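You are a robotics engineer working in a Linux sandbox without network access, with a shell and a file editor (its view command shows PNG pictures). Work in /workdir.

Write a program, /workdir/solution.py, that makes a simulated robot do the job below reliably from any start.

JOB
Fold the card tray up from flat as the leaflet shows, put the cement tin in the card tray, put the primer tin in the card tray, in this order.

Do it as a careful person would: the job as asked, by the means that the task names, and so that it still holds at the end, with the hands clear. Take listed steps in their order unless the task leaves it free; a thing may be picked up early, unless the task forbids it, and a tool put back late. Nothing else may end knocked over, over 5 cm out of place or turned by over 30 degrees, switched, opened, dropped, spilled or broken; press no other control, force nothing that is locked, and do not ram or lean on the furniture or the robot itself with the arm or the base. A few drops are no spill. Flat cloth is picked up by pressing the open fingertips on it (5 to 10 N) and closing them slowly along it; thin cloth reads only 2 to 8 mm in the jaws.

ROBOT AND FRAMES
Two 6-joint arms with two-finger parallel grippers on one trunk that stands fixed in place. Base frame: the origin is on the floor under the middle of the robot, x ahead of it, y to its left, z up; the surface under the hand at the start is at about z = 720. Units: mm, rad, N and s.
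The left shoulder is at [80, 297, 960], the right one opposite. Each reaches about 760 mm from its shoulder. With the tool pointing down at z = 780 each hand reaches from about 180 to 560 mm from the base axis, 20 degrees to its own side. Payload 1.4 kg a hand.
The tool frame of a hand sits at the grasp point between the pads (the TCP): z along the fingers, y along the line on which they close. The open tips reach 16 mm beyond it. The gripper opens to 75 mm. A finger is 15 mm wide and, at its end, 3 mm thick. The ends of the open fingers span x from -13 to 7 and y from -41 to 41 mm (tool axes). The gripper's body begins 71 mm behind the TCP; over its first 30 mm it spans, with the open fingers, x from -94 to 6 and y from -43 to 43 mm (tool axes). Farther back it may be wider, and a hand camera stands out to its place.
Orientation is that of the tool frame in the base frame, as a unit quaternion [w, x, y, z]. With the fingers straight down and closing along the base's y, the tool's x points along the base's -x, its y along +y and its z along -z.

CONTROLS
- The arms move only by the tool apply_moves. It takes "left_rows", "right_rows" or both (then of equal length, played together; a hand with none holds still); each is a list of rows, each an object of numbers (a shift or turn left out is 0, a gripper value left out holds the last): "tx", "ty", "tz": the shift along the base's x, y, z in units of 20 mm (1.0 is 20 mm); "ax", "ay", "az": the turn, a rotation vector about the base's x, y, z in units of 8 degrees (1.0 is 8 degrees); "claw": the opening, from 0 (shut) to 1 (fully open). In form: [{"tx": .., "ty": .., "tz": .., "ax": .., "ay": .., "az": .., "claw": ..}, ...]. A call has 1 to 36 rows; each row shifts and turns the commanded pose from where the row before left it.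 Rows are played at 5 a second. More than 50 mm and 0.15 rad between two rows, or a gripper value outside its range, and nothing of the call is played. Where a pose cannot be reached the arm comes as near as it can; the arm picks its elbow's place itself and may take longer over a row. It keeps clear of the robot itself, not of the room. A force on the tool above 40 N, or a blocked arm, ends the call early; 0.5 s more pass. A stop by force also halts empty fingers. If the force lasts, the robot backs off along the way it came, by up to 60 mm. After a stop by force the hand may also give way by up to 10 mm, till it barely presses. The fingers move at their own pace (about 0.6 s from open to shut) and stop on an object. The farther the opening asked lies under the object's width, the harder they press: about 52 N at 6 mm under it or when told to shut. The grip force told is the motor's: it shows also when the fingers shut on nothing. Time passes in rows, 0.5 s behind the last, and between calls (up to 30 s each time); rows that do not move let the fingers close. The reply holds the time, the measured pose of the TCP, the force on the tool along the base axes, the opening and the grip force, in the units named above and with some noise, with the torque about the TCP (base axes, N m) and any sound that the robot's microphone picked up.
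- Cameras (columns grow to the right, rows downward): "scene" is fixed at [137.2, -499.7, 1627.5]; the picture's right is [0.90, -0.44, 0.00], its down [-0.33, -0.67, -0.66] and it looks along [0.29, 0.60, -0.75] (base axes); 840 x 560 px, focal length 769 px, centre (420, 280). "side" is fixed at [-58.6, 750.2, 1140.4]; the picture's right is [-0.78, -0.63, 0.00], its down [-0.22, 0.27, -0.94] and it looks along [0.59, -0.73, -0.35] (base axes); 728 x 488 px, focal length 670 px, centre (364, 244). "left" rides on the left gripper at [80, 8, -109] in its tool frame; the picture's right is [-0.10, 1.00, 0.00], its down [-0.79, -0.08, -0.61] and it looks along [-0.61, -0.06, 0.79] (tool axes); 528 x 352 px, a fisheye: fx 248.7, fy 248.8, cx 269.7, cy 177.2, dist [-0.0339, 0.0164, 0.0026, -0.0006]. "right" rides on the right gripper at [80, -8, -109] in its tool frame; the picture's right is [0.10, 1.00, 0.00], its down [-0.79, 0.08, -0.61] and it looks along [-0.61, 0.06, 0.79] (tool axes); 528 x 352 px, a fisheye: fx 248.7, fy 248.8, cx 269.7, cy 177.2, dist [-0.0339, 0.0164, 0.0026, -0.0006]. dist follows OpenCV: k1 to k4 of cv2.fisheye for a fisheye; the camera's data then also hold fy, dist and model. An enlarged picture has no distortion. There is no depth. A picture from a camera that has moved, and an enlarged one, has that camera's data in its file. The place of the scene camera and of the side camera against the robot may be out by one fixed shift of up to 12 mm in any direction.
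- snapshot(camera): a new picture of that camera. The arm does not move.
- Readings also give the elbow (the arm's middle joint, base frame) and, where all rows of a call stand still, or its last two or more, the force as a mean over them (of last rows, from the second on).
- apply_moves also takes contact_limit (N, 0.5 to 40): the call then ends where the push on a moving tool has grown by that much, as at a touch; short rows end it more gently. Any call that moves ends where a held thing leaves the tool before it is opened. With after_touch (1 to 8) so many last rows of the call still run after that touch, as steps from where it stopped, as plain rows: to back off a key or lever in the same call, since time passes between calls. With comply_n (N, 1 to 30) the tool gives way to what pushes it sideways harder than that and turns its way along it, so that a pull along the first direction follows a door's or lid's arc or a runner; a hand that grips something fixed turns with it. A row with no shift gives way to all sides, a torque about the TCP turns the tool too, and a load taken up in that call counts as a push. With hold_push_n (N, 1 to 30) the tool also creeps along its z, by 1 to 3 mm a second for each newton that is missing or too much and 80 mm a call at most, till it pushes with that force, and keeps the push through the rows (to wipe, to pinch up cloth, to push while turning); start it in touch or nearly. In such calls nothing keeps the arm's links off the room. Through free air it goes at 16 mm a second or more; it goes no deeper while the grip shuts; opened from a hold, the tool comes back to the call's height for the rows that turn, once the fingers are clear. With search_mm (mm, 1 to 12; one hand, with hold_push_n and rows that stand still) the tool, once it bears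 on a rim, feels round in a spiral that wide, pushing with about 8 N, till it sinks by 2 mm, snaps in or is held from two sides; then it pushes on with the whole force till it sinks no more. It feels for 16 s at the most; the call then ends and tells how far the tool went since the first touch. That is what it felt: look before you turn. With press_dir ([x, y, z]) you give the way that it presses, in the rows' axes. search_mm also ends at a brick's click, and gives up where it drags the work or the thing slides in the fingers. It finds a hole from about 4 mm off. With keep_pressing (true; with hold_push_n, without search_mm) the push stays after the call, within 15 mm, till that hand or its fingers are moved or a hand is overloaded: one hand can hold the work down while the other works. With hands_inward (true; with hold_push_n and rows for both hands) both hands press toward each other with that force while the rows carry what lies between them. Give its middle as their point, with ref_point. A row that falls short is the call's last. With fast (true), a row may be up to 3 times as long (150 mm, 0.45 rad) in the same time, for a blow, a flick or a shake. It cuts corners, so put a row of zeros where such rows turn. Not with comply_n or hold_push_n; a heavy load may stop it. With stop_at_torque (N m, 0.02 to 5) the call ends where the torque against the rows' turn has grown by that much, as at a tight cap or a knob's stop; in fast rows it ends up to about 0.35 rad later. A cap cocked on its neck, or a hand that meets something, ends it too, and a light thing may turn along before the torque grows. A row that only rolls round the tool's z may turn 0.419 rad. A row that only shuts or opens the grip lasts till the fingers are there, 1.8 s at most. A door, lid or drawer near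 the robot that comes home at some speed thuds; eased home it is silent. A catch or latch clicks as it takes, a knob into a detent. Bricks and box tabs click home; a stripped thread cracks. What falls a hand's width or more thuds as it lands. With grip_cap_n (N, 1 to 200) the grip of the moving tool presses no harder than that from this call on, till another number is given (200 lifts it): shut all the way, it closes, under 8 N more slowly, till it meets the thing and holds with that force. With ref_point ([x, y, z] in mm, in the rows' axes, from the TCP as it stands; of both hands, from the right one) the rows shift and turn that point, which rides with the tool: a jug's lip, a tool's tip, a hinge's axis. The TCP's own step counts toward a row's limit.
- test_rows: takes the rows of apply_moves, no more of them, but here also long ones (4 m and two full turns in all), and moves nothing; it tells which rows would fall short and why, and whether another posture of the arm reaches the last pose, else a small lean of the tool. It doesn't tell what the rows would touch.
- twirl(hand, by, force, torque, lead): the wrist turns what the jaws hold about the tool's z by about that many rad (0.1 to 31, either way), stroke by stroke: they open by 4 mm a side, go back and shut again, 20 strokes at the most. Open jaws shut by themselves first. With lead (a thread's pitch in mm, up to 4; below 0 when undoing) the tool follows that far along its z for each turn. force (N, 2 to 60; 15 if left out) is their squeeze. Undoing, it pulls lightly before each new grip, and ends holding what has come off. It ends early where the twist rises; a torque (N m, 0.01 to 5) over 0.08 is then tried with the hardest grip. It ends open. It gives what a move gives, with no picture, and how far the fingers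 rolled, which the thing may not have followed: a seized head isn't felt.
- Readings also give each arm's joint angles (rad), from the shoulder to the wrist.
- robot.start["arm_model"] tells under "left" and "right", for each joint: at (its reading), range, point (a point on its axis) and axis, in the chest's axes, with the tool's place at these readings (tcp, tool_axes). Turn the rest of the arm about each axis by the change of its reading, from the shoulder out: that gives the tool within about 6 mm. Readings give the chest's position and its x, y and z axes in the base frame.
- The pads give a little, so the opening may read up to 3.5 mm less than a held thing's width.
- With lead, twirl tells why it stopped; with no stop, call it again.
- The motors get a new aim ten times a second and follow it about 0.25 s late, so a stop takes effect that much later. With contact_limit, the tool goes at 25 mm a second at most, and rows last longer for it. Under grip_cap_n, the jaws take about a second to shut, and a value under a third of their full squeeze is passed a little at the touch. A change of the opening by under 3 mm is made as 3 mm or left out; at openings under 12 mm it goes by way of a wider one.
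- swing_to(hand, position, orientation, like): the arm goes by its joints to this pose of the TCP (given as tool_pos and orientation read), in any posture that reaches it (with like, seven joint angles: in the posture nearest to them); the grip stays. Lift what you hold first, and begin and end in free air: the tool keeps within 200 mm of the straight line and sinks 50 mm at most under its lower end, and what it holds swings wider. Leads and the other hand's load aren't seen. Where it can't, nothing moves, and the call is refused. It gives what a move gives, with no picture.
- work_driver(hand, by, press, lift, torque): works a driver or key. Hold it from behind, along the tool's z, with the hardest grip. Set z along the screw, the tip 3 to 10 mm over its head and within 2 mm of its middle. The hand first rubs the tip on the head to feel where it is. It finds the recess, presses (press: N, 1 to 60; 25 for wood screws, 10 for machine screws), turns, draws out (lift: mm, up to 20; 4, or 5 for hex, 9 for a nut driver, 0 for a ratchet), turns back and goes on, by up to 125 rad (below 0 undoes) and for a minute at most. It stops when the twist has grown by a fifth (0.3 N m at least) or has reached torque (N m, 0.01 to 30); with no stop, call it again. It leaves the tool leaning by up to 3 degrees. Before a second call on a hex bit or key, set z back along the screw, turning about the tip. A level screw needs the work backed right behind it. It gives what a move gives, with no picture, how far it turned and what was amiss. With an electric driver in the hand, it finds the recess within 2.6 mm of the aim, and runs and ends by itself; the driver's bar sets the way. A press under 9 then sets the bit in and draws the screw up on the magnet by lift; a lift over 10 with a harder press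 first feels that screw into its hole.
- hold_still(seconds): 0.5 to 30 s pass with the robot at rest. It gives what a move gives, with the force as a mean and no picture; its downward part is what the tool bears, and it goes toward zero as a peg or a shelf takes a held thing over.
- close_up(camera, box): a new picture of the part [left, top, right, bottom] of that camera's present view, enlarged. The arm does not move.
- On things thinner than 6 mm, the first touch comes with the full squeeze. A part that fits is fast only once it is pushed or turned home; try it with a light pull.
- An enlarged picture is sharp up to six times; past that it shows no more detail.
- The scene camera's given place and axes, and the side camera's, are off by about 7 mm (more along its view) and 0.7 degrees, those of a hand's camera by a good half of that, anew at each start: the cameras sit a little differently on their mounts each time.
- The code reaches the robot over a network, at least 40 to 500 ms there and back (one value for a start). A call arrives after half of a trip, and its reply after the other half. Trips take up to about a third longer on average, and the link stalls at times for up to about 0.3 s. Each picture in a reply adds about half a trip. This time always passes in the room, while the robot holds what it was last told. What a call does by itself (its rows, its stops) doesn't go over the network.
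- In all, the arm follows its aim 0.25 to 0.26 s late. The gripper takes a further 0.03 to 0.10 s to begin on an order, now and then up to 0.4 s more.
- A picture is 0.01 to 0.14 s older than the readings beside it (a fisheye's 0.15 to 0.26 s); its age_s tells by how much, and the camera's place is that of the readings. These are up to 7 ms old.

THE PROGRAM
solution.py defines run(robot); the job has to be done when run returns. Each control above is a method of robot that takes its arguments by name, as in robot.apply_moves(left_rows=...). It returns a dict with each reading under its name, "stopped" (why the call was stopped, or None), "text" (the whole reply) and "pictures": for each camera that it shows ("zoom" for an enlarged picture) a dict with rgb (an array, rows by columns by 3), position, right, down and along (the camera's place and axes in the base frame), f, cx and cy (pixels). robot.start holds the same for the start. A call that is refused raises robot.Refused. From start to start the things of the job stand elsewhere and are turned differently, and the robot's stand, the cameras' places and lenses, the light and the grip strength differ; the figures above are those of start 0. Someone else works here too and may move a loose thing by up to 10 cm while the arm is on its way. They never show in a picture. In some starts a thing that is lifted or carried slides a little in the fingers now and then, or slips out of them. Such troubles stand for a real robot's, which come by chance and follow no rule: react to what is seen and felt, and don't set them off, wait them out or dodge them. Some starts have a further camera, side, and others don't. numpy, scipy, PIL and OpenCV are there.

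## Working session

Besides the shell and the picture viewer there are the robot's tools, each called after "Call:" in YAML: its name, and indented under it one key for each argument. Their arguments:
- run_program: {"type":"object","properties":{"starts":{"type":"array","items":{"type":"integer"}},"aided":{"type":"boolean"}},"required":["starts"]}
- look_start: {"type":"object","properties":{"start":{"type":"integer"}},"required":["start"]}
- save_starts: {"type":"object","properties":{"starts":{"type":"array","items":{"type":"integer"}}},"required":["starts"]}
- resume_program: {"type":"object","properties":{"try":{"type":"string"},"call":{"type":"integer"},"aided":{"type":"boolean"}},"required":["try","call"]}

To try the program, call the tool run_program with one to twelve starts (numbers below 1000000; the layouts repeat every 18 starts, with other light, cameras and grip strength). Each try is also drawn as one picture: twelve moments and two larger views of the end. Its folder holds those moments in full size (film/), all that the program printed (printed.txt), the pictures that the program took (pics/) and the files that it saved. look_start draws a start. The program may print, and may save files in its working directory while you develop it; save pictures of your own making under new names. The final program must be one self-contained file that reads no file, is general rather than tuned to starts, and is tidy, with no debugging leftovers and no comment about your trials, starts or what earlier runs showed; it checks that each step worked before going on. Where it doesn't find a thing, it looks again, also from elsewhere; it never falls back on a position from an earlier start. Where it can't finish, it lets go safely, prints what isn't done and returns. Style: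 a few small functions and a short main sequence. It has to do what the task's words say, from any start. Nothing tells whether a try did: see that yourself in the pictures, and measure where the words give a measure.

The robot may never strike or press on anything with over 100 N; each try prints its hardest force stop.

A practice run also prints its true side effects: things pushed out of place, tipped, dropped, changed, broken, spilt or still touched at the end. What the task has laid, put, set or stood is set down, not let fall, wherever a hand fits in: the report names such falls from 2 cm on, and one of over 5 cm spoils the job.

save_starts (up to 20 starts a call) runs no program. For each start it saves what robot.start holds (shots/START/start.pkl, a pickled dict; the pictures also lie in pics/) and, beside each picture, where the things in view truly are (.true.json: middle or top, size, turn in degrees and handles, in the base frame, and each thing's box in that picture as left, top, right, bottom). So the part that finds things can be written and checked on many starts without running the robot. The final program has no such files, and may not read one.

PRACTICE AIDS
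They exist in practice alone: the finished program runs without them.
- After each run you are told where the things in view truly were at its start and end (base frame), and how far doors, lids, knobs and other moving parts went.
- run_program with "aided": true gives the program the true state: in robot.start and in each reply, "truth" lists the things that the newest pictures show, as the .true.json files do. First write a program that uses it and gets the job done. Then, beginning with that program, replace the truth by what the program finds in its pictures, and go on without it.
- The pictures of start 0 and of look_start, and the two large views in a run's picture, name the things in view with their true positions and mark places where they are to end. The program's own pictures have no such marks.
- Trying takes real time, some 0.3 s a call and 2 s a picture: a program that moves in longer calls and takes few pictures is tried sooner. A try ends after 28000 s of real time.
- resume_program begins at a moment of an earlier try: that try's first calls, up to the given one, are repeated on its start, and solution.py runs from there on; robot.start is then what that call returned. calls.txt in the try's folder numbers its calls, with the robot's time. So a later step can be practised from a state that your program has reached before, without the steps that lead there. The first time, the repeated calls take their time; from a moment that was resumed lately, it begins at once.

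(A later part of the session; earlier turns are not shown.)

```bash
cd /workdir && cat src/a_geo.py src/b_vis.py
```

```text
"""Fold the card tray up from flat, then stand the cement tin and the primer tin in it.

Lengths are in mm, angles in degrees. The tray's own axes are u (along it, toward the robot's left),
v (across it, toward the robot) and h (up from the counter).
"""
from contextlib import suppress
from itertools import takewhile

import cv2
import numpy as np
from scipy.spatial import ConvexHull
from scipy.spatial.transform import Rotation

X, Y, Z = np.eye(3)
TABLE, CARD = 720.0, 2.5


class Trouble(Exception):
    """A step did not go as planned."""


def check(condition, trouble):
    if not condition:
        raise Trouble(trouble)


# ---------------------------------------------------------------- geometry

def unit(v):
    v = np.asarray(v, float)
    return v / (np.linalg.norm(v, axis=-1, keepdims=True) + 1e-12)


def rot(axis, angle):
    return Rotation.from_rotvec(unit(axis) * np.radians(angle)).as_matrix()


def turn_of(R):
    return np.degrees(Rotation.from_matrix(R).as_rotvec())


def axes(z, x):
    """The orientation with this z axis whose x axis lies nearest to x."""
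    z = unit(z)
    x = unit(x - z * (x @ z))
    return np.stack([x, np.cross(z, x), z], 1)


def pose(R=np.eye(3), p=(0, 0, 0)):
    T = np.eye(4)
    T[:3, :3], T[:3, 3] = R, p
    return T


def apply(T, points):
    return np.asarray(points, float) @ T[:3, :3].T + T[:3, 3]


def about(point, axis, angle):
    R = rot(axis, angle)
    return pose(R, point - R @ point)


def nudge(x):
    return pose(Rotation.from_rotvec(np.radians(x[3:6])).as_matrix(), x[:3])


def up(T, height):
    return pose(p=(0, 0, height)) @ T


def back(T, distance):
    return T @ pose(p=(0, 0, -distance))


def on_table(x, y, turn):
    return pose(rot(Z, turn), (x, y, TABLE))


# ---------------------------------------------------------------- the card

def make_panels():
    """name: (parent, point on the hinge, hinge axis, outline in the flat blank, the outline's folded sides)"""
    panels = {'floor': (None, None, None, np.array([(1, -1), (1, 1), (-1, 1), (-1, -1)]) * (108.3, 51.5), None)}
    wall = np.array([(104.8, 51.5), (104.8, 99.8), (-104.8, 99.8), (-104.8, 51.5)])
    ear = np.array([(104.8, 54.8), (147.5, 54.8), (151.5, 58.6), (151.5, 81.3), (127, 96.2), (104.8, 97.6)])
    outer = np.array([(108.3, -53), (156.3, -53), (156.3, 53), (108.3, 53)])
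    top = np.array([(156.3, -48.8), (163, -48.4), (163, 48.4), (156.3, 48.8)])
    inner = np.array([(163, -48.4), (208, -45.8), (208, -10), (211, -8), (211, 8), (208, 10), (208, 45.8), (163, 48.4)])
    for s in (1, -1):
        panels['wall', s] = ('floor', 51.5 * s * Y, s * X, wall * (1, s), (0, 2, 3))
    for e in (1, -1):
        for s in (1, -1):
            panels['ear', e, s] = (('wall', s), 104.8 * e * X, -e * Y, ear * (e, s), (5,))
        panels['outer', e] = ('floor', 108.3 * e * X, -e * Y, outer * (e, 1), (1, 3))
        panels['top', e] = (('outer', e), 156.3 * e * X, -e * Y, top * (e, 1), (1, 3))
        panels['inner', e] = (('top', e), 163 * e * X, -e * Y, inner * (e, 1), (7,))
    return panels


def make_rim(outline, folded):
    """Points along a panel's outline: their places, tangents, outward directions, and whether the side is cut."""
    corners, rows = np.c_[outline, np.zeros(len(outline))], []
    for i, (a, b) in enumerate(zip(corners, np.roll(corners, -1, 0))):
        tangent, count = unit(b - a), int(np.linalg.norm(b - a) / 4)
        outward = np.cross(tangent, Z)
        outward *= np.sign(outward @ (a - corners.mean(0)))
        rows += [(a + (b - a) * (k + 0.5) / count, tangent, outward, i not in folded) for k in range(count)]
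    return [np.array(column) for column in zip(*rows)]


PANELS = make_panels()
HINGES = list(PANELS)[1:]
RIMS = {name: make_rim(*PANELS[name][3:]) for name in HINGES}
HULLS = {name: ConvexHull(panel[3]).equations for name, panel in PANELS.items()}
FRONT, BACK = WALLS = ('wall', 1), ('wall', -1)
FLAP = [('outer', 1), ('top', 1), ('inner', 1)]
FLAP_SHAPES = [(0, 0, 0), (22, 8, 4), (48, 8, 4), (48, 27, 3), (50, 57, 10), (50, 55, 33), (50, 45, 60), (90, 88, 92)]


def panel_poses(place, angles, lift=(0, 0, 0)):
    """The pose of each panel. A panel's own frame is that of the flat blank, with z = 0 inside the card."""
    poses = {'floor': up(on_table(*place), CARD / 2) @ nudge(np.r_[0, 0, lift, 0])}
    for name in HINGES:
        parent, point, axis = PANELS[name][:3]
        poses[name] = poses[parent] @ about(point, axis, angles.get(name, 0.0))
    return poses


def outlines(poses):
    """The outline of each panel in the base frame, finely divided."""
    for name, T in poses.items():
        corners = np.c_[PANELS[name][3], np.zeros(len(PANELS[name][3]))]
        yield apply(T, np.linspace(corners, np.roll(corners, -1, 0), 8, axis=1).reshape(-1, 3))


def nearest_panel(eye, points, poses, skip):
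    """For the sight line through each point, the distance to the nearest other panel, the point's being 1."""
    nearest = np.full(len(points), np.inf)
    for name, T in poses.items():
        if name != skip:
            origin, way = (eye - T[:3, 3]) @ T[:3, :3], (points - eye) @ T[:3, :3]
            s = -origin[2] / np.where(np.abs(way[:, 2]) < 1e-9, 1e-9, way[:, 2])
            spot, hull = origin[:2] + way[:, :2] * s[:, None], HULLS[name]
            inside = (spot @ hull[:, :2].T + hull[:, 2] < 0.5).all(1) & (s > 0)
            nearest = np.where(inside, np.minimum(nearest, s), nearest)
    return nearest


# ---------------------------------------------------------------- pictures

class View:
    """A picture, balanced to the counter's white, with its lens and its pose T in the base frame."""

    def __init__(self, picture):
        self.lens = picture
        frame = np.stack([picture[key] for key in ('right', 'down', 'along')], 1)
        self.given = self.T = pose(Rotation.from_matrix(frame).as_matrix(), picture['position'])
        rgb = cv2.GaussianBlur(picture['rgb'].astype(np.float32), (0, 0), 0.7)
        grey = rgb.min(2)
        rgb *= 200 / np.median(rgb[grey >= np.percentile(grey, 80)], axis=0)
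        self.red, self.green, self.blue = r, g, b = cv2.split(rgb)
        self.light = rgb.max(2)
        self.chroma = np.minimum(r, g * 1.15) - b
        self.yellow = self.chroma / (self.light + 12)
        closed = cv2.morphologyEx(self.light, cv2.MORPH_CLOSE, np.ones((7, 7)))
        self.flutes = cv2.GaussianBlur((closed - self.light) / (closed + 1), (0, 0), 1.5)
        # 1 on card, -1 on anything else that is bright, 0 in the dark, where a hand may hide the card
        self.card = np.where(self.yellow > 0.42, 1, np.where(self.light > 100, -1, 0)).astype(np.float32)

    def pixels(self, points, T=None):
        T, lens = self.T if T is None else T, self.lens
        x, y, z = np.moveaxis((np.asarray(points, float) - T[:3, 3]) @ T[:3, :3], -1, 0)
        if lens.get('model') == 'fisheye':
            radius = np.hypot(x, y) + 1e-9
            angle = np.minimum(np.arctan2(radius, z), 2.0)
            s = angle * np.polyval([*lens['dist'][::-1], 1], angle ** 2) / radius
            return np.stack([lens['cx'] + lens['f'] * x * s, lens['cy'] + lens['fy'] * y * s], -1)
        s = lens['f'] / np.maximum(z, 1e-3)
        return np.stack([lens['cx'] + x * s, lens['cy'] + y * s], -1) - 0.5

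    def normals(self, points, tangent, outward):
        """Where edges lie in the picture, and their outward normals there."""
        uv = self.pixels(points)
        normal = unit(self.pixels(points + tangent) - uv)[:, ::-1] * (1, -1)
        return uv, normal * np.sign(((self.pixels(points + outward) - uv) * normal).sum(1))[:, None]

    def silhouette(self, poses):
        return fill(self.light.shape, [self.pixels(line) for line in outlines(poses)])


def sample(image, uv, outside=0.0):
    grid = np.clip(uv, -9, 9999).astype(np.float32).reshape(-1, uv.shape[-2], 2)
    return cv2.remap(image, grid, None, cv2.INTER_LINEAR, borderValue=outside).reshape(uv.shape[:-1])


def fill(shape, polygons):
    mask = np.zeros(shape, np.uint8)
    for polygon in polygons:
        cv2.fillPoly(mask, [np.round(np.clip(polygon, -9999, 9999)).astype(np.int32)], 1)
    return mask


def table_grid(x0, x1, y0, y1, step, z):
    x, y = np.meshgrid(np.arange(x0, x1, step), np.arange(y0, y1, step))
    return np.stack([x, y, np.full(x.shape, z)], -1)


def steepest_fall(image, uv, normal, reach):
    """Along each normal, the place where the image falls most steeply, and the size of that fall."""
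    steps = np.arange(-reach - 1.5, reach + 1.6, 0.5)
    line = sample(image, uv[:, None] + normal[:, None] * steps[:, None], np.nan)
    fall, steps = np.nan_to_num(line[:, :-4] - line[:, 4:]), steps[2:-2]
    best = (fall * np.exp(-0.5 * (steps / (reach + 1)) ** 2))[:, 1:-1].argmax(1) + 1
    a, b, c = (fall[np.arange(len(uv)), best + k] for k in (-1, 0, 1))
    offset = steps[best] + 0.5 * np.clip(0.5 * (a - c) / np.minimum(a - 2 * b + c, -1e-6), -1, 1)
    return uv + normal * offset[:, None], b


def rim_matches(view, poses, reach):
    """For each panel: visible points of its outline, the edges that the picture shows for them, their normals."""
    eye, matches = view.T[:3, 3], []
    for name, (spot, tangent, outward, cut) in RIMS.items():
        T = poses[name]
        R, sight = T[:3, :3], (eye - apply(T, spot)) @ T[:3, :3]
        far, sight = np.linalg.norm(sight, axis=1), unit(sight)
        facing, pixel = (sight * outward).sum(1), far / view.lens['f']
        side = np.where(cut[:, None], Z * np.sign(sight[:, 2:]), unit(outward - sight * facing[:, None]))
        local, cut_width = spot + side * CARD / 2, np.maximum(CARD * facing / pixel, 0) * cut
        points, outward = apply(T, local), outward @ R.T
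        ok = (np.abs(sight[:, 2]) > 0.15) & ((points - eye) @ view.T[:3, 2] > 0.3 * far)
        ok &= nearest_panel(eye, points, poses, name) > 1 - 1.5 / far
        beside = points + outward * np.maximum(2.5 * pixel, 3)[:, None]
        ok &= (cut_width > 1.5) | np.isinf(nearest_panel(eye, beside, poses, name))
        if ok.any():
            uv, normal = view.normals(points[ok], tangent[ok] @ R.T, outward[ok])
            edge, fall = steepest_fall(view.chroma, uv, normal, reach)
            within, beyond = edge - 2.5 * normal, edge + normal * (cut_width[ok, None] + 3.5)
            good = (sample(view.yellow, within) > 0.38) & (fall > 0.2 * sample(view.chroma, within))
            good &= sample(view.light, beyond) > 0.45 * sample(view.light, within)
            matches.append((name, local[ok][good], edge[good], normal[good]))
    return matches


def agreement(view, poses):
    """How well the picture bears out the card's outline, from -1 to 1."""
    mask = view.silhouette(poses)
    wide, narrow = np.ones((21, 21)), np.ones((5, 5))
    inside = cv2.erode(mask, narrow) > cv2.erode(mask, wide)
    outside = cv2.dilate(mask, wide) > cv2.dilate(mask, narrow)
    votes = np.r_[view.card[inside], -view.card[outside]]
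    return votes.sum() / (np.abs(votes).sum() + 100)


def flute_score(view, poses, name):
    """How much of a panel's upper cut edge falls on the dark flutes that show in cut corrugated card."""
    spot, _, outward, cut = RIMS[name]
    points = apply(poses[name], spot)
    sight = unit(view.T[:3, 3] - points)
    points = points[cut & ((sight * (outward @ poses[name][:3, :3].T)).sum(1) > 0.3)]
    return sample(view.flutes, view.pixels(np.r_[points, [view.T[:3, 3] - view.T[:3, 2]]])).sum()


def search_card(views, place, angles, turns, step=5.0):
    """The rough place (x, y, turn) at which the card, folded by these angles, best covers what looks like card."""
    grid, half, best = table_grid(100, 900, -400, 850, step, TABLE), int(260 / step), (-np.inf,)
    seen = [sample(view.card, view.pixels(grid)) for view in views]
    for turn in turns:
        lines, score = list(outlines(panel_poses((*place[:2], turn), angles))), 0
        for view, card in zip(views, seen):
            eye = view.T[:3, 3]
            cast = [eye + (line - eye) * (eye[2] - TABLE) / (eye[2] - line[:, 2:]) for line in lines]
            shape = fill((2 * half + 1,) * 2, [(line[:, :2] - place[:2]) / step + half for line in cast])
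            kernel = 2 * shape.astype(np.float32) - cv2.dilate(shape, np.ones((7, 7)))
            score = score + cv2.filter2D(card, -1, kernel / np.abs(kernel).sum(), borderType=cv2.BORDER_CONSTANT)
        _, top, _, (i, j) = cv2.minMaxLoc(score)
        best = max(best, (top, *grid[j, i, :2], turn))
    return np.array(best[1:])


def find_counter_edge(view, near):
    """The x of the counter's front edge before the place near, and the edge's contrast."""
    grid, best = table_grid(-300, -60, -180, 181, 1.0, 0)[::10], (-np.inf, 0)
    for turn in np.arange(-8, 8.1, 0.25):
        points = apply(on_table(*near[:2], turn), grid)
        light = np.log(sample(view.light, view.pixels(points), np.nan) + 10)
        rise = np.nan_to_num(light[:, 6:] - light[:, :-6]) + np.nan_to_num(light[:, 4:-2] - light[:, 2:-4])
        score = np.percentile(rise, 35, axis=0)
        best = max(best, (score.max(), points[len(points) // 2, score.argmax() + 3, 0]))
    return best[1], best[0]


def finger_outline(opening):
    """Points, tangents and outward directions of the open fingers' silhouette, in tool axes."""
    y = opening / 2 + 0.57
    parts = [((6.1, y + 2.9, 13), (6.1, y + 5.0, 0), 6, Y), ((6.1, y + 5.0, 0), (6.1, y + 8.3, -15), 6, Y),
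             ((6.1, y + 8.3, -15), (6.1, y + 19.1, -40), 8, Y), ((-9.5, y, 13), (-33, y, -20), 14, -Y),
             ((6.1, y + 0.9, 15.3), (6.1, y + 1.9, 15.3), 4, Z)]
    rows = [np.array([a + np.subtract(b, a) * (k + 0.5) / count, unit(np.subtract(b, a)), outward]) * (1, side, 1)
            for side in (1, -1) for a, b, count, outward in parts for k in range(count)]
    return np.array(rows).transpose(1, 0, 2)


def fit_mount(view, tool, opening):
    """A hand camera's true pose in tool axes, from where it sees the open fingers."""
    mount, x = np.linalg.inv(tool) @ view.T, np.zeros(6)
    points, tangent, outward = finger_outline(opening)
    prior = np.diag(np.array([3, 3, 4.5, 0.2, 0.2, 0.2]) ** -2.0)
    for reach in (14, 10, 6, 3, 2):
        view.T = mount @ nudge(x)
        uv, normal = view.normals(points, tangent, outward)
        edge, fall = steepest_fall(-view.light, uv, normal, reach)
        for _ in range(3):
            misses = np.array([((view.pixels(points, mount @ nudge(x + d)) - edge) * normal).sum(1)[fall > 15]
                               for d in 0.01 * np.eye(7, 6, -1)])
            H, g = robust_terms(misses[0], (misses[1:] - misses[0]).T / 0.01, reach / 3)
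            x -= np.linalg.solve(H + prior, g + prior @ x)
    return mount @ nudge(x)


def robust_terms(miss, jacobian, scale):
    """The Gauss-Newton matrix and gradient, with little weight on misses well over scale."""
    weight = 1 / (1 + (miss / scale) ** 2) / max(scale, 1.2) ** 2
    return jacobian.T @ (jacobian * weight[:, None]), jacobian.T @ (weight * miss)


def label_colour(view, tin, distance):
    """From 0 to 1: how much each pixel looks like this tin's label, green for cement and blue for primer.

    Patches that are too wide for a tin at this distance are left out."""
    lead = view.green - np.maximum(view.red, view.blue) if tin == 'cement' else view.blue - np.maximum(view.red, view.green)
    colour = np.clip(lead / (view.light + 10) * (8 if tin == 'cement' else 5) - 0.4, 0, 1)
    disc = cv2.getStructuringElement(cv2.MORPH_ELLIPSE, (int(32 * view.lens['f'] / distance) * 2 + 1,) * 2)
    wide = cv2.morphologyEx(cv2.medianBlur(np.uint8(colour > 0.3), 9), cv2.MORPH_OPEN, disc)
    return colour * (cv2.dilate(wide, np.ones((9, 9))) == 0)


def tin_scores(view, colour, feet):
    """For a tin standing at each of these places: the colour on its label, less that right around the label."""
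    toward = unit((view.T[:3, 3] - feet) * (1, 1, 0))[..., None, :]

    def mean_at(spots):
        radius, angle, height = np.array(spots, float).T[:, :, None]
        offset = radius * (toward * np.cos(np.radians(angle)) + np.cross(Z, toward) * np.sin(np.radians(angle)))
        return sample(colour, view.pixels(feet[..., None, :] + offset + height * Z)).mean(-1)
    label = [(26, angle, height) for angle in (-62, -40, -14, 14, 40, 62) for height in (5.5, 9, 18, 28, 45, 48.5)]
    sides = [[(radius, angle, height) for radius in (27.5, 31) for height in (6, 20, 34, 47)] for angle in (-78, 78)]
    rims = [[(26, angle, height) for angle in (-45, -15, 15, 45) for height in pair] for pair in ((2, -2), (52, 56))]
    spills = np.array([mean_at(spots) for spots in sides + rims])
    return mean_at(label) - 0.6 * spills.mean(0) - 0.4 * spills.max(0)


def find_tin(view, tin, area):
    """The foot of the tin that stands within area (x0, x1, y0, y1), on the board or lower, and a score up to 1."""
    feet = table_grid(*area, 5.0, TABLE + 5).reshape(-1, 3)
    colour = label_colour(view, tin, np.linalg.norm(feet + 40 * Z - view.T[:3, 3], axis=1).min())
    foot = feet[tin_scores(view, colour, feet).argmax()]
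    feet = np.concatenate([table_grid(*around(foot, 14), 1.5, TABLE + h).reshape(-1, 3) for h in range(-7, 18, 2)])
    scores = tin_scores(view, colour, feet) - 0.04 * ((feet[:, 2] - foot[2]) / 10) ** 2
    return feet[scores > scores.max() - 0.015].mean(0), scores.max()


def shows_tin(view, foot):
    """Whether the bare metal top of a tin that stands at foot hides the card behind it."""
    top = [foot + rot(Z, angle) @ (radius, 0, h) for angle in range(0, 360, 30) for radius, h in ((8, 70), (15, 55))]
    return (sample(view.yellow, view.pixels(top), 1) < 0.4).mean() > 0.8


def around(point, half):
    return point[0] - half, point[0] + half, point[1] - half, point[1] + half
```

```bash
cd /workdir && cat src/c_arm.py src/hooks.py
```

```text
# ---------------------------------------------------------------- the arms

TIP = pose(p=(0, 0, 16))
STIFFNESS = np.array([80, 80, 80, 10, 10, 10.0])  # of the joints, in N m per rad
JOINTS = [0, 1, 3, 4, 5, 6]  # the readings of the six joints that move


class Chain:
    """Forward and inverse kinematics of one arm."""

    def __init__(self, start, name):
        model, chest = start['arm_model'][name], np.array(start['chest position'])
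        self.at, self.limits = np.array(model['at'])[JOINTS], np.array(model['range'])[JOINTS]
        self.points, self.axes = np.array(model['point'])[JOINTS] + chest, unit(np.array(model['axis'])[JOINTS])
        self.tool = pose(Rotation.from_matrix(np.array(model['tool_axes']).T).as_matrix(), model['tcp'] + chest)

    def forward(self, q):
        """The tool's pose, and each joint's axis and a point on it."""
        T, directions, points = np.eye(4), [], []
        turns = Rotation.from_rotvec(self.axes * (q - self.at)[:, None]).as_matrix()
        for turn, axis, point in zip(turns, self.axes, self.points):
            directions.append(T[:3, :3] @ axis)
            points.append(apply(T, point))
            T = T @ pose(turn, point - turn @ point)
        return T @ self.tool, np.array(directions), np.array(points)

    def inverse(self, goal, q, offset):
        """The joint angles near q that reach goal, within the limits shifted by offset; None if there are none."""
        for _ in range(60):
            T, directions, points = self.forward(q)
            miss = np.r_[(goal - T)[:3, 3] / 200, np.radians(turn_of(goal[:3, :3] @ T[:3, :3].T))]
            if np.abs(miss).max() < 2e-4:
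                return q
            J = np.r_[np.cross(directions, T[:3, 3] - points).T / 200, directions.T]
            step = np.linalg.solve(J.T @ J + 2e-4 * np.eye(6), J.T @ miss)
            q = np.clip(q + step * min(1, 0.4 / np.abs(step).max()), *(self.limits.T + offset + [[0.03], [-0.03]]))
        return None


class Hand:
    """One arm. It takes and gives true poses of the fingertips' middle, allowing for the errors of its readings."""

    def __init__(self, world, name):
        self.world, self.name, self.chain = world, name, Chain(world.reply, name)
        self.command, self.seen_at, self.holding = self.read(), self.joints(), 0.0
        self.mount = fit_mount(View(world.reply['pictures'][name]), self.read(), self.get('opening'))

    def get(self, key):
        return self.world.reply[f'{self.name}_{key}']

    def joints(self):
        return np.array(self.get('joint angles'))[JOINTS]

    def read(self):
        return pose(Rotation.from_quat(np.roll(self.get('orientation'), -1)).as_matrix(), self.get('tool_pos'))

    def tool(self, error):
        true = pose(p=error[6:]) @ self.chain.forward(self.joints() + np.radians(error[:6]))[0]
        return true @ np.linalg.inv(self.chain.forward(self.joints())[0]) @ self.read()

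    def tip(self):
        return self.tool(self.world.x[ERROR[self.name]]) @ TIP

    def follow(self, tips, push=(0, 0, 0)):
        """The joint readings to ask for so that the fingertips pass these poses, as far as they are in reach."""
        error = self.world.x[ERROR[self.name]]
        offset, shift = np.radians(error[:6]), pose(p=-error[6:])
        q, commands = self.joints() + offset, []
        for tip in tips:
            goal = shift @ tip @ np.linalg.inv(TIP)
            q = self.chain.inverse(goal, q, offset)
            if q is None and not commands:
                q = self.chain.inverse(goal, self.chain.at * (1, 1, 1, 1, 1, 0), offset)
            if q is None:
                break
            directions, points = self.chain.forward(q)[1:]
            commands.append(q - offset + np.cross(directions, (shift @ tip)[:3, 3] - points) @ push / 1000 / STIFFNESS)
        return commands

    def solve(self, tips, push=(0, 0, 0)):
        commands = self.follow(tips, push)
        if len(commands) < len(tips):
            raise Trouble(f'the {self.name} hand cannot reach {tips[len(commands)][:3, 3].round()}')
        return commands

    def reaches(self, *tips):
        return len(self.follow(tips)) == len(tips)

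    def rows_to(self, goal, step, angle):
        shift, turn = (goal - self.command)[:3, 3], turn_of(goal[:3, :3] @ self.command[:3, :3].T)
        count = int(np.ceil(max(1, np.linalg.norm(shift) / step, np.linalg.norm(turn) / angle)))
        self.command = goal
        return [dict(zip(('tx', 'ty', 'tz', 'ax', 'ay', 'az'), (np.r_[shift / 20, turn / 8] / count).tolist()))] * count

    def rows(self, joints, step, angle):
        return [row for q in joints for row in self.rows_to(self.chain.forward(q)[0], step, angle)]

    def play(self, rows, opening=None, rest=0, **options):
        """Play rows. A stop, a pose out of reach and a lost grip are troubles; card that yields to the jaws is not."""
        if opening is not None:
            rows = [dict(rows[0], claw=opening / 75)] + rows[1:]
        rows, hands = rows + [{}] * rest, self.world.hands.values()
        for first in range(0, len(rows), 36):
            reply = self.world.call('apply_moves', **{self.name + '_rows': rows[first:first + 36]}, **options)
            short = 'out of reach' in reply['text']
            for hand in hands if reply['stopped'] else [self] * short:
                hand.command = hand.read()
            for hand in hands:
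                if hand.get('opening') < 0.5 * hand.holding:
                    hand.holding = 0.0
                    raise Trouble(f'the {hand.name} hand lost its grip')
            if short or reply['stopped'] and 'left the tool' not in reply['stopped']:
                raise Trouble(reply['stopped'] or f'the {self.name} hand fell short')
            if reply['stopped']:
                return

    def move(self, *tips, opening=None, rest=0, step=25, angle=7, push=(0, 0, 0)):
        self.play(self.rows(self.solve(tips, push), step, angle), opening, rest)

    def travel(self, tip, opening=None, rest=2):
        """Go to tip through free air, with all joints turning evenly."""
        now, goal = self.joints(), self.solve([tip])[0]
        self.play(self.rows(np.linspace(now, goal, 2 + int(np.abs(goal - now).max() / 0.1))[1:], 40, 8.4), opening, rest)

    def settle(self, tip):
        """Go to tip in free air, and make up for the sag and friction of the joints."""
        self.move(tip, step=15, rest=1)
        goal, self.command = self.command, self.read()
        self.play(self.rows_to(goal, 10, 5), rest=1)

    def rise(self, height):
        """Draw back a little along the fingers and go up to this height, as well as the arm can."""
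        if self.tip()[2, 3] < height:
            goal = back(self.read(), 20)
            self.play(self.rows_to(goal, 10, 5) + self.rows_to(up(goal, height - self.tip()[2, 3]), 20, 5), rest=1)

    def jaws(self, opening, force=200):
        self.play([{}], opening, rest=2, grip_cap_n=force)

    def pinch(self, width, force=60):
        """Shut the jaws, and check that they hold something about this thick."""
        self.jaws(0, force)
        if abs(self.get('opening') - width) > 1.1 + 0.08 * width:
            raise Trouble(f'the {self.name} jaws read {self.get("opening")} mm, not {width}')
        self.holding = width

    def let_go(self, opening=36, rise=25):
        """Take the load off the arm, open the jaws, and draw back along the fingers."""
        tip, self.holding = self.tip(), 0.0
        self.move(tip, opening=(opening + self.get('opening')) / 2, rest=2)
        self.move(back(tip, 20), back(tip, 35), up(back(tip, 50), rise), opening=opening, step=15)


# ---------------------------------------------------------------- what is known

PLACE, LIFT, ANGLES = slice(0, 3), slice(3, 6), slice(6, 18)
ERROR = {'left': slice(18, 27), 'right': slice(27, 36), 'scene': slice(36, 42), 'side': slice(42, 48)}
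NEAR, WIDE = (12, 8, 5, 3, 2), (30, 20, 12, 8, 5, 3, 2)  # how far from the expected edges to look, in pixels


class World:
    """The card's place and hinge angles and the errors of arms and cameras, as a mean x and a covariance."""

    def __init__(self, robot):
        self.robot, self.reply, self.clicks, self.searches = robot, robot.start, 0, 0
        self.edge, self.tins, self.picked = None, {}, None
        self.rest = {FRONT: 0.0, BACK: 0.0}  # the angles to which the long walls spring back
        arm, camera = [1.0, 1.5, 1.5, 4, 3, 3, 12, 12, 8], [8, 8, 8, 0.5, 0.5, 0.5]
        self.x = np.r_[450, 250, 90, np.zeros(45)]
        self.cov = np.diag(np.r_[30, 30, 10, np.full(15, 0.01), arm, arm, camera, camera] ** 2)
        self.hands = {name: Hand(self, name) for name in ('left', 'right')}
        self.left, self.right = self.hands.values()
        self.fixed = [name for name in ('scene', 'side') if name in robot.start['pictures']]

    def call(self, control, **arguments):
        reply = getattr(self.robot, control)(**arguments)
        self.reply = reply if 'left_tool_pos' in reply else self.reply
        self.clicks += 'click' in reply['text']
        return reply

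    def frame(self):
        return on_table(*self.x[PLACE])

    def place_at(self, frame):
        self.x[PLACE] = *frame[:2, 3], np.degrees(np.arctan2(frame[1, 0], frame[0, 0]))

    def angles(self, x=None):
        return dict(zip(HINGES, (self.x if x is None else x)[ANGLES]))

    def angle(self, hinge):
        return self.angles()[hinge]

    def poses(self, x=None, changed=()):
        x = self.x if x is None else x
        return panel_poses(x[PLACE], {**self.angles(x), **dict(changed)}, x[LIFT])

    def reset(self, part, value, sigma):
        index = np.arange(len(self.x))[part]
        self.x[index] = value
        self.cov[index, :] = self.cov[:, index] = 0
        self.cov[index, index] = np.square(sigma)

    def expect(self, hinge, angle, sigma=3):
        self.reset([ANGLES.start + HINGES.index(hinge)], angle, sigma)

    def expect_all(self, hinges, angles, sigma):
        for hinge, angle in zip(hinges, angles):
            self.expect(hinge, angle, sigma)

    def loosen(self, shift, turn):
        self.cov[PLACE, PLACE] += np.diag(np.square([shift, shift, turn]))

    def flip(self):
        """Name the card's parts anew after it has been turned round."""
        order = np.arange(len(self.x))
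        order[ANGLES] = [ANGLES.start + HINGES.index((name[0], *(-k for k in name[1:]))) for name in HINGES]
        self.x, self.cov = self.x[order], self.cov[np.ix_(order, order)]
        self.x[2] = (self.x[2] + 270) % 360 - 90
        self.rest = {FRONT: self.rest[BACK], BACK: self.rest[FRONT]}

    def camera(self, name, view, x):
        if name in self.hands:
            return self.hands[name].tool(x[ERROR[name]]) @ self.hands[name].mount
        return view.given @ nudge(x[ERROR[name]])

    def view(self, name):
        view = View(self.call('snapshot', camera=name)['pictures'][name])
        view.T = self.camera(name, view, self.x)
        return view

    def fit(self, name, view, reaches):
        """Fit everything to the card's edges in a view of the camera name."""
        if name in self.hands:
            hand = self.hands[name]
            moved, hand.seen_at = min(1.0, 0.1 + np.linalg.norm(hand.joints() - hand.seen_at)), hand.joints()
            self.cov[ERROR[name], ERROR[name]] += np.diag([0.04] * 6 + [1.0] * 3) * moved
        x, prior, steps = self.x.copy(), np.linalg.inv(self.cov), 0.01 * np.eye(len(self.x))
        view.T = self.camera(name, view, x)
        for reach in reaches:
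            matches = rim_matches(view, self.poses(x), reach)
            if not matches:
                return
            edge, normal = (np.concatenate([match[k] for match in matches]) for k in (2, 3))

            def misses(poses, T):
                points = np.concatenate([apply(poses[panel], local) for panel, local, _, _ in matches])
                return ((view.pixels(points, T) - edge) * normal).sum(1)
            for _ in range(2):
                poses, jacobian = self.poses(x), np.zeros((len(edge), len(x)))
                miss = misses(poses, view.T)
                for i in range(ANGLES.stop):
                    jacobian[:, i] = (misses(self.poses(x + steps[i]), view.T) - miss) / 0.01
                for i in range(len(x))[ERROR[name]]:
                    jacobian[:, i] = (misses(poses, self.camera(name, view, x + steps[i])) - miss) / 0.01
                H, g = robust_terms(miss, jacobian, reach / 3)
                x = x - np.linalg.solve(prior + H, prior @ (x - self.x) + g)
                view.T = self.camera(name, view, x)
        self.x, self.cov = x, np.linalg.inv(prior + H)

    def measure(self, view, hinge):
        """Find the angle of a long wall or an ear, or the shape of the left flap, with no guess to start from."""
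        group, shapes = (FLAP, FLAP_SHAPES) if hinge in FLAP else ([hinge], np.arange(0, 98, 2)[:, None])

        def score(shape):
            poses = self.poses(changed=zip(group, shape))
            return (view.card * view.silhouette(poses)).sum() + 200 * flute_score(view, poses, hinge)
        shape = max(shapes, key=score)
        self.expect_all(group, shape, 1 if shape[0] == 0 or min(shape) > 85 and hinge in FLAP else 6)

    def look(self, name, reaches=NEAR, measure=()):
        """Take a picture and fit the card to it. It is a trouble if the card is not about where it should be."""
        before, view = (self.x.copy(), self.cov.copy()), self.view(name)
        for _ in range(2 if measure else 1):
            self.cov = before[1].copy()
            for hinge in measure:
                self.measure(view, hinge)
            self.fit(name, view, reaches)
            reaches = (5, 3, 2)
        if agreement(view, self.poses()) < 0.5:
            self.x, self.cov = before
            raise Trouble('the card is not where it was')
        return view


# ================================================================ DEV HOOKS (not in the final program)
import pickle, base64, time, traceback
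np.set_printoptions(precision=1, suppress=True, linewidth=200)
_call, _look, _attempt, _view = World.call, World.look, attempt, World.view
def log(*a):
    with open('log.txt', 'a') as f: print(*a, file=f)
def short(n): return n[0][0] + ''.join('+' if k > 0 else '-' for k in n[1:])
def est(w): return f"{w.x[:3]} " + ' '.join(f"{short(n)}={w.angle(n):.0f}" for n in HINGES if abs(w.angle(n)) > 2)
def true(w):
    T = getattr(w, 'truth', {}); t = T.get('card tray', {})
    s = ' '.join(''.join(a[0] for a in n.split()[2:]) + '=%d' % t['now'] for n, t in sorted(T.items()) if 'now' in t and abs(t['now']) > 3)
    return f"{np.array(t.get('centre', [0])).astype(int)} {t.get('yaw')} t{t.get('tilt')} {s}" if T else ''
def state(w):
    d = {k: v for k, v in w.__dict__.items() if k not in ('robot', 'reply', 'hands', 'left', 'right', 'last')}
    hands = {h: {k: (v.__dict__ if k == 'chain' else v) for k, v in a.__dict__.items() if k != 'world'} for h, a in w.hands.items()}
    return pickle.dumps((d, hands, {k: v for k, v in w.reply.items() if k not in ('pictures', 'text', 'truth')}))
def revive(blob, robot=None):
    d, hands, reply = pickle.loads(blob)
    w = World.__new__(World); w.__dict__.update(d); w.rest = d.get('rest', {FRONT: 65, BACK: 75}); w.robot = robot; w.hands = {}; w.reply = reply
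    for h, a in hands.items():
        hand = w.hands[h] = Hand.__new__(Hand); hand.__dict__.update(a); hand.world = w
        hand.chain = Chain.__new__(Chain); hand.chain.__dict__.update(a['chain'])
    w.left, w.right = w.hands.values()
    return w
def call(w, control, **arguments):
    reply = _call(w, control, **arguments)
    w.n = getattr(w, 'n', 0) + 1
    if reply.get('truth'): w.truth = {**getattr(w, 'truth', {}), **{t['name']: t for t in reply['truth']}}
    for h in w.hands:
        if h + '_rows' in arguments:
            rows = arguments[h + '_rows']; t = np.linalg.inv(w.frame()) @ w.hands[h].tip()
            log(w.n, f"{reply['time']:.0f}s", h[0], len(rows), [round(r['claw'] * 75) for r in rows if 'claw' in r] or '', '->', t[:3, 3].round(), (t[:3, 2] * 57.3).round(), 'F', np.round(reply[h + '_wrist_force']), 'o', f"{reply[h + '_opening']}g{reply[h + '_gripper_force']:.0f}", (reply['stopped'] or '')[:70])
    for l in reply['text'].split('\n'):
        if control == 'apply_moves' and not l.startswith(('stops so', 'time', 'left_', 'right_', 'chest', 'left joints', 'right joints', 'truth', 'stopped')): log('   NOTE', l[:200])
    if control == 'apply_moves' and WATCH and getattr(w, 'step', '') in WATCH:
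        r = w.robot.test_rows(left_rows=[{}]); w.n += 1
        if 'click' in r['text']: w.clicks += 1; log('   NOTE heard click in test_rows')
        if r.get('truth'): w.truth = {t['name']: t for t in r['truth']}; log('      true', true(w))
    return reply
def view(w, name):
    v = w.last = _view(w, name)
    pic = dict(v.lens); pic['rgb'] = cv2.imencode('.png', pic['rgb'])[1]
    pickle.dump((name, pic, state(w)), open(f'v{w.n:03d}.pkl', 'wb'))
    return v
def draw(v, poses, scale=2):
    im = cv2.resize(v.lens['rgb'][..., ::-1], None, fx=scale, fy=scale, interpolation=cv2.INTER_CUBIC)
    for line in outlines(poses):
        cv2.polylines(im, [np.round((np.clip(v.pixels(line), -3000, 3000) + 0.5) * scale - 0.5).astype(np.int32)], True, (255, 0, 255), 1)
    return im
def look(w, name, reaches=NEAR, measure=()):
    before = w.x.copy(); t = time.process_time()
    try:
        v = _look(w, name, reaches, measure); tag = ''
        return v
    except Trouble:
        tag = 'FAILED'; raise
    finally:
        v = w.last; cv2.imwrite(f'v{w.n:03d}.jpg', draw(v, w.poses()))
        log(w.n, 'LOOK', name[0], tag, f'agree {agreement(v, w.poses()):.2f} cpu {time.process_time() - t:.1f}', est(w), '| true', true(w))
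_find_tin = find_tin
def find_tin(view, tin, area):
    r = _find_tin(view, tin, area); log('   TIN', tin, r[0], round(float(r[1]), 2)); return r
def attempt(w, step):
    arguments = (); w.step = step.__name__; log('=====', step.__name__)
    if ONCE:
        try: step(w, *arguments); ok = True
        except Trouble as t: print(t); ok = False
    else: ok = _attempt(w, step, *arguments)
    log('DONE', step.__name__, ok, f"call {w.n} {w.reply['time']:.0f}s", true(w))
    if VERBOSE or not ok: print(step.__name__, 'ok' if ok else 'FAILED', f"call {w.n} {w.reply['time']:.0f}s", *([true(w)] if VERBOSE else []))
    return ok
_stand_clear = stand_clear
def stand_clear(w):
    log('   stand clear', traceback.format_exc().strip().split('\n')[-1]); _stand_clear(w)
World.call, World.look, World.view = call, look, view
CK, LAST, WATCH, VERBOSE, ONCE, AGAIN = None, 99, (), False, False, False
def run(robot):
    w, first = (revive(base64.b64decode(CK[1]), robot), CK[0]) if CK else (World(robot), 0)
    w.reply = robot.start
    if AGAIN: find_again(w)
    for index, step in list(enumerate(STEPS))[first:LAST + 1]:
        if not attempt(w, step): return
        open(f'ck{index + 1}.pkl', 'wb').write(state(w))
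    if LAST > 20: stand_clear(w)
```

```bash
cd /workdir && sed -n 1,330p src/d_steps.py
```

```text
# ---------------------------------------------------------------- finding and moving the card

DOWN = axes(-Z, -X)
LAYER, END_WALL, TIN = 2.1, 8.8, 51.0  # what the jaws read on the card, on a finished end wall and on a tin


def find_card(w):
    """Find the flat blank and the counter's front edge."""
    for x in (290, 255, 325):
        w.left.travel(pose(DOWN, (x, 260, 900)), 75)
        views = {name: w.view(name) for name in [*w.fixed, 'left']}
        w.reset(PLACE, search_card(views.values(), w.x[PLACE], {}, range(0, 180, 3)), (20, 20, 8))
        for name, view in views.items():
            w.fit(name, view, WIDE)
        w.edge, contrast = find_counter_edge(views['left'], w.x[PLACE])
        if contrast > 0.5 and agreement(views['left'], w.poses()) > 0.5:
            return
    raise Trouble('the card or the edge of the counter is not to be seen')


def find_again(w):
    """Look for the card from above, and measure its folds anew."""
    w.left.travel(pose(DOWN, (np.clip(w.x[0] - 120, 290, 400), np.clip(w.x[1], 100, 520), 900)), 75)
    views = [w.view(name) for name in [*w.fixed, 'left']]
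    w.reset(LIFT, 0, 0.01)
    for hinge in HINGES:
        w.expect(hinge, w.angle(hinge), 5 if w.angle(hinge) > 10 else 1)
    if not (closed(w, 1) or closed(w, -1)):
        w.expect_all(WALLS, [w.rest[wall] for wall in WALLS], 4)
    w.reset(PLACE, search_card(views, w.x[PLACE], w.angles(), w.x[2] + np.arange(-45, 46, 3)), (12, 12, 5))
    w.look('left', WIDE)
    for end in (-1, 1):
        folded = [h for h in (*FLAP[:end > 0], *WALLS, ('ear', end, 1), ('ear', end, -1)) if w.angle(h) > 35]
        if folded and not closed(w, end):
            inspect(w, end, folded)


def closed(w, end):
    return w.angle(('outer', end)) > 80


def inspect(w, end, measure=(), u=130, h=100):
    """Look at one end of the tray from over its middle line, or from as near there as the arm gets."""
    tips = [pose(p=-nearer * X) @ w.frame() @ pose(rot(Z, swing) @ axes(-Z, -end * X), (end * u, 0, h))
            for swing in (0, 20, -20, 45, -45, 90, -90) for nearer in (0, 40, 80)]
    w.left.travel(next(filter(w.left.reaches, tips), tips[0]), 75)
    w.look('left', WIDE, measure)


def drag(w, shift, turn):
    """Slide the card with the open fingertips pressed on it. It follows 3/4 of their way and 1/3 of their twist."""
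    def usable(tip):
        return tip[0, 3] > w.edge + 5 and hand.reaches(tip, pose(p=(12, 0, 70)) @ tip)

    def path(spot):
        return list(takewhile(usable, (pose(p=1.35 * share * shift) @ w.frame()
                                       @ pose(rot(Z, twist * (share - 0.5)) @ axes(-Z, Y), (*spot, CARD))
                                       for share in np.linspace(0, 1, 9))))
    hand, press = w.left, -10 * Z
    twist = np.clip(3 * turn - 0.06 * np.linalg.norm(shift), -60, 60)
    spot = max([(0, 15 if w.angle(BACK) > 30 else 0), (0, 30), (0, 60), (80, 60), (-80, 60)], key=lambda s: len(path(s)))
    check(len(path(spot)) > 1, 'the card is out of reach')
    hand.travel(up(path(spot)[0], 60), 75)
    w.look('left')
    tips = path(spot)
    check(len(tips) > 1, 'the card is out of reach')
    hand.settle(up(tips[0], 5))
    hand.move(tips[0], push=press / 5, step=4)
    hand.move(tips[0], push=press, step=8)
    hand.move(*tips[1:], step=10, angle=4, rest=2, push=press + 5 * unit(shift))
    tip = hand.tip()
    w.x[:2] += (tip - tips[0])[:2, 3] / 1.35
    hand.move(tip, push=press, step=10)
    hand.move(up(tip, 5), up(tip, 70))
    find_again(w)


def drag_to_edge(w):
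    """Slide the card till the left part of its front wall overhangs the counter, clear of the robot's body."""
    def miss(turn):
        goal = w.edge - 9.5, 550 + 2.8 * max(0, turn - 90), TABLE
        return goal - apply(on_table(*w.x[:2], turn), (70, 51.5, 0))
    for _ in range(7):
        turn, off = w.x[2], miss(w.x[2])
        if abs(off[0]) < 10 and -30 < off[1] < 15 and 74 < turn < 118:
            return
        gain = np.linalg.norm(off) / 20
        drag(w, miss(turn + np.clip(90 - turn, -gain, gain)), 90 - turn)
    raise Trouble('the card does not slide to the edge')


def wall_at(frame, angle):
    """The pose of the front wall at this angle, with the floor at frame."""
    return up(frame, CARD / 2) @ about(51.5 * Y, X, angle)


def on_wall(u, height, lean=0, side=1, camera=-1):
    """The fingertips' pose astride a long wall, in that panel's frame, with the camera toward this end."""
    return pose(axes(-side * Y, camera * X) @ rot(Y, lean), (u, side * (51.5 + height), 0))


def pinch_flat_wall(w):
    """Take the flat front wall by its faces, over the counter's edge. Gives the grip."""
    def jaws(below=0.0, behind=0.0):
        R = (wall_at(w.frame(), slope) @ on_wall(70, 0, 10))[:3, :3]
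        return pose(R, apply(w.frame(), (70, 50.5, 10.5))) @ pose(p=(0, below, -behind))
    hand, slope = w.left, 38
    drag_to_edge(w)
    hand.travel(wall_at(w.frame(), 90) @ on_wall(70, 100, 10), 75, rest=0)
    hand.move(wall_at(w.frame(), 60) @ on_wall(70, 90, 10), jaws(12, 60), rest=2)
    w.look('left')
    hand.move(jaws(12, 5), step=15)
    hand.settle(jaws(4))
    hand.move(jaws(), step=5)
    hand.pinch(LAYER)
    w.x[:2] = apply(w.frame(), -13 * Y)[:2]
    w.expect(FRONT, slope - 2, 4)
    w.loosen(6, 2)
    w.reset(LIFT, (1, 1, 0), (3, 2, 0.5))
    w.look('left', WIDE)
    u, v, _ = apply(np.linalg.inv(w.poses()[FRONT]), hand.tip()[:3, 3])
    w.reset(LIFT, 0, 0.01)
    return on_wall(u, v - 51.5, 10)


def take(w, panel, grip, changed=()):
    """Bring the left hand's fingers down over a standing panel, and shut them on it. Gives the grip."""
    def target(distance):
        return back(w.poses(changed=changed)[panel] @ grip, distance)
    w.left.travel(target(60), 40)
    w.look('left')
    w.left.move(target(10), step=15)
    w.left.settle(target(0))
    w.left.pinch(LAYER)
    return grip


def route(w, stations):
    """The way from where the card is through stations (x, y, turn, the front wall's angle), in small turns."""
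    way = [np.r_[w.x[PLACE], w.angle(FRONT)]]
    for station in np.array(stations, float):
        way += list(np.linspace(way[-1], station, 2 + int(np.abs(station - way[-1])[2:].max() / 7.5))[1:])
    return way[1:]


def grips_along(way, grip):
    return [wall_at(on_table(x, y, turn), angle) @ grip for x, y, turn, angle in way]


def carry(w, grip, stations, press):
    """Lead the held front wall through stations, pressing the card on the counter."""
    try:
        w.left.move(*grips_along(route(w, stations), grip), step=15, angle=7.9, rest=1, push=-press * Z)
    finally:
        wall = w.left.tip() @ np.linalg.inv(grip)
        w.expect(FRONT, np.degrees(np.arctan2(wall[2, 1], wall[2, 2])))
        w.place_at(wall @ np.linalg.inv(wall_at(np.eye(4), w.angle(FRONT))))
        w.rest[FRONT] = max(w.rest[FRONT], min(75, 0.64 * w.angle(FRONT) - 14))


def set_free(w, angle):
    """Let go of the front wall, which springs back to about this angle."""
    w.expect(FRONT, angle, 6)
    w.loosen(6, 3)
    w.left.let_go()


def work_x(w, nearest=395):
    return max(nearest, w.edge + 70)


def bring(w, y, turn, end, nearest=395, slack=25):
    """Slide the tray by its front wall to a place along the counter, taking a new grip where the wrist runs out."""
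    def reach(grip):
        return len(w.left.follow([back(w.poses()[FRONT] @ grip, 60), *grips_along(way, grip)])) - 1
    x = work_x(w, nearest)
    for _ in range(3):
        if np.linalg.norm(w.x[:2] - (x, y)) < slack and abs(w.x[2] - turn) < 0.28 * slack:
            return
        angle = w.angle(FRONT)
        way = route(w, [(x, y, turn, min(90, angle + 3))])
        grip = max(on_wall(0, 17), on_wall(0, 17, camera=1), key=reach)
        count = reach(grip) - (reach(grip) < len(way))
        check(count > 0, 'the tray is out of reach')
        carry(w, take(w, FRONT, grip), way[:count], 1)
        set_free(w, angle)
        inspect(w, end)


# ---------------------------------------------------------------- folding

def raise_wall(w):
    """Take the front wall and bend it past upright. Gives the grip."""
    if w.angle(FRONT) > 30:
        return take(w, FRONT, on_wall(60, 15, 10))
    grip = pinch_flat_wall(w)
    carry(w, grip, [(w.edge + 70, 480, 90, 45)], 1)
    carry(w, grip, [(min(w.edge + 70, 400), np.interp(w.edge, (305, 340), (480, 420)), 90, 111)], 5)
    return grip


def fold_first_wall(w):
    """Crease the front wall as far as it bends, since it springs back by half, and turn it to the back."""
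    if w.angle(BACK) < 70:
        grip, edge = raise_wall(w), w.edge
        via = [s for s in ((edge + 20, 440, 45, 85), (edge + 10, 380, 0, 85)) if s[2] < w.x[2]]
        carry(w, grip, [(*w.x[PLACE], 85), *via, (min(edge + 63, 390), 400, -45, 90)], 2)
        carry(w, grip, [(*w.x[:2], -45, 154)], 10)
        carry(w, grip, [(*w.x[:2], -45, 84)], 1)
        carry(w, grip, [(edge + 42, 480, -90, 84)], 0)
        set_free(w, 76)
        w.flip()
        inspect(w, -1, u=60)


def fold_second_wall(w):
    grip = raise_wall(w)
    place = (w.edge + 70, 300, 90) if w.edge < 315 else (w.edge + 57, 270, 102)
    carry(w, grip, [(*w.x[PLACE], 85), (*place, 85)], 2)
    carry(w, grip, [(*w.x[:2], place[2], 128)], 8)
    carry(w, grip, [(*w.x[:2], place[2], 85), (work_x(w), 380, 82, 72)], 1)
    set_free(w, 66)
    inspect(w, -1)
    check(w.angle(FRONT) > 55, 'the long wall does not stay up')


def fold_ear(w, end, side):
    """Pinch an ear and roll it inward, far past square, with its wall held upright."""
    ear, wall = ('ear', end, side), ('wall', side)
    grip = pose(axes(-side * Y, -side * end * X) @ rot(Y, 0 if side > 0 else -20),
                (end * (136 if side > 0 else 141), side * 68.5, 0))
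    bring(w, *((380, 83) if end < 0 else (265, 99)), end)
    rest, start = w.angle(wall), w.angle(ear)
    lean = rest if side > 0 else 86

    def joints(angle, upright, press):
        tip = w.poses(changed={wall: lean + (88 - lean) * np.clip(upright, 0, 1), ear: angle})[ear] @ grip
        return w.left.solve([tip], -press * Z)[0]
    take(w, ear, grip, {wall: lean})
    there = [joints(a, (a - start) / 40, np.interp(a, (0, 90), (3, 12))) for a in np.linspace(start, 158, 16)[1:]]
    w.expect(ear, 80, 10)
    w.left.play(w.left.rows(there, 25, 7.9), rest=3)
    w.left.play(w.left.rows([joints(a, (a - 88) / 22, 2) for a in np.linspace(148, 88, 7)], 25, 7.9), rest=1)
    w.left.let_go(30)
    w.expect(wall, rest, 4)
    w.loosen(6, 4)
    inspect(w, end, [ear])
    check(w.angle(ear) > 70, 'the ear does not stay folded')


def fold_ears(w):
    for end in (-1, 1):
        for side in (-1, 1):
            if w.angle(('ear', end, side)) < 70:
                fold_ear(w, end, side)


def clamp(w, h, width, force, press=0):
    """Take the tray's right end with the right hand, the jaws along the tray. Gives the grip in the tray's frame."""
    def at(height):
        return w.frame() @ pose(rot(X, -42) @ axes(-Z, Y), (-105.5, -10, height))
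    w.right.travel(at(110), 45)
    w.look('right', (45, *WIDE))
    for height in (60, 25):
        w.right.move(at(height), step=15, rest=2)
        w.look('right')
    w.right.settle(at(h + 4))
    w.right.move(at(h), push=-press * Z, step=4)
    w.right.pinch(width, force)
    return np.linalg.inv(w.frame()) @ w.right.tip()


def tip_tray(w, hold, tilt, press):
    """With the right hand, raise the tray's left end or press it down."""
    w.right.move(w.frame() @ about(-108.3 * X, -Y, tilt) @ hold, step=8, angle=4, rest=1, push=-press * Z)


def at_flap(w, u, h, tilt=50, opening=0):
    """The left hand with its jaws along the tray, leaning outward, and the tip of its leading finger at (u, h)."""
    return w.frame() @ pose(rot(Y, tilt) @ axes(-Z, Y), (u, 10, h)) @ pose(p=(0, opening / 2, 0))


def sweep(w, stations):
    """Lead the finger through stations (u, h, tilt, opening, push along u, push along h), making up for its lag."""
    lag = np.zeros(3)
    for u, h, tilt, opening, along, upward in stations:
        goal = at_flap(w, u, h, tilt, opening)
        w.left.move(pose(p=lag) @ goal, opening=opening, step=8, angle=5, rest=1, push=w.frame()[:3, :3] @ (along, 0, upward))
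        lag += 0.7 * (goal - w.left.tip())[:3, 3]


def raise_flap(w, hold):
    """Get a finger under the left flap and crease it over the ears."""
    if w.angle(FLAP[0]) < 35:
        w.left.travel(at_flap(w, 238, 60, 40), 0, rest=0)
        tip_tray(w, hold, 11, 2)
        w.left.move(at_flap(w, 222, 12), step=12)
        w.left.settle(at_flap(w, 183, 10))
        w.left.move(at_flap(w, 178, 24), step=8)
        tip_tray(w, hold, 0, 3)
        tip_tray(w, hold, -3, 8)
        w.expect_all(FLAP, (48, 27, 3), 8)
        sweep(w, [(168, 45, 50, 10, -1, 1), (150, 64, 50, 25, -1.5, 0.7), (122, 76, 50, 38, -2, 0),
                  (90, 72, 50, 38, -3.5, -1), (77, 58, 33, 38, -3.5, -2.5)])
        w.left.move(*[at_flap(w, *spot, 38) for spot in ((100, 74, 50), (135, 76, 50), (175, 80, 45), (180, 120, 35))], step=12)
        tip_tray(w, hold, 0, 2)
        w.loosen(3, 2)
    inspect(w, 1, [FLAP[0], *WALLS], h=115)
    check(w.angle(FLAP[0]) > 35, 'the flap does not stay up')


def beside_flap(side):
    """A grip on a long wall in which the left hand keeps off both the raised flap and the right hand."""
    return on_wall(65, 18, -18, side, camera=1)


def straighten(w, side):
    """Set a long wall upright. Its right ear slides along in the eased clamp, which then keeps it there."""
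    def at(angle):
        return w.poses(changed={wall: angle})[wall] @ grip

    def reached():
        """The hand's angle, less what the wall pries the jaws open and what the tray gives."""
        return 87 + turn_of(at(90)[:3, :3].T @ hand.tip()[:3, :3]) @ axis - 1.85 * (hand.get('opening') - LAYER)
    hand, wall = w.left, ('wall', side)
    grip = take(w, wall, beside_flap(side))
    axis = grip[:3, :3].T @ (side * X)
    w.right.jaws(0, 25)
    hand.move(at(w.angle(wall)), push=-6 * Z, step=8)
    for angle in (92, 94, 96, 98, 100, 102):
```

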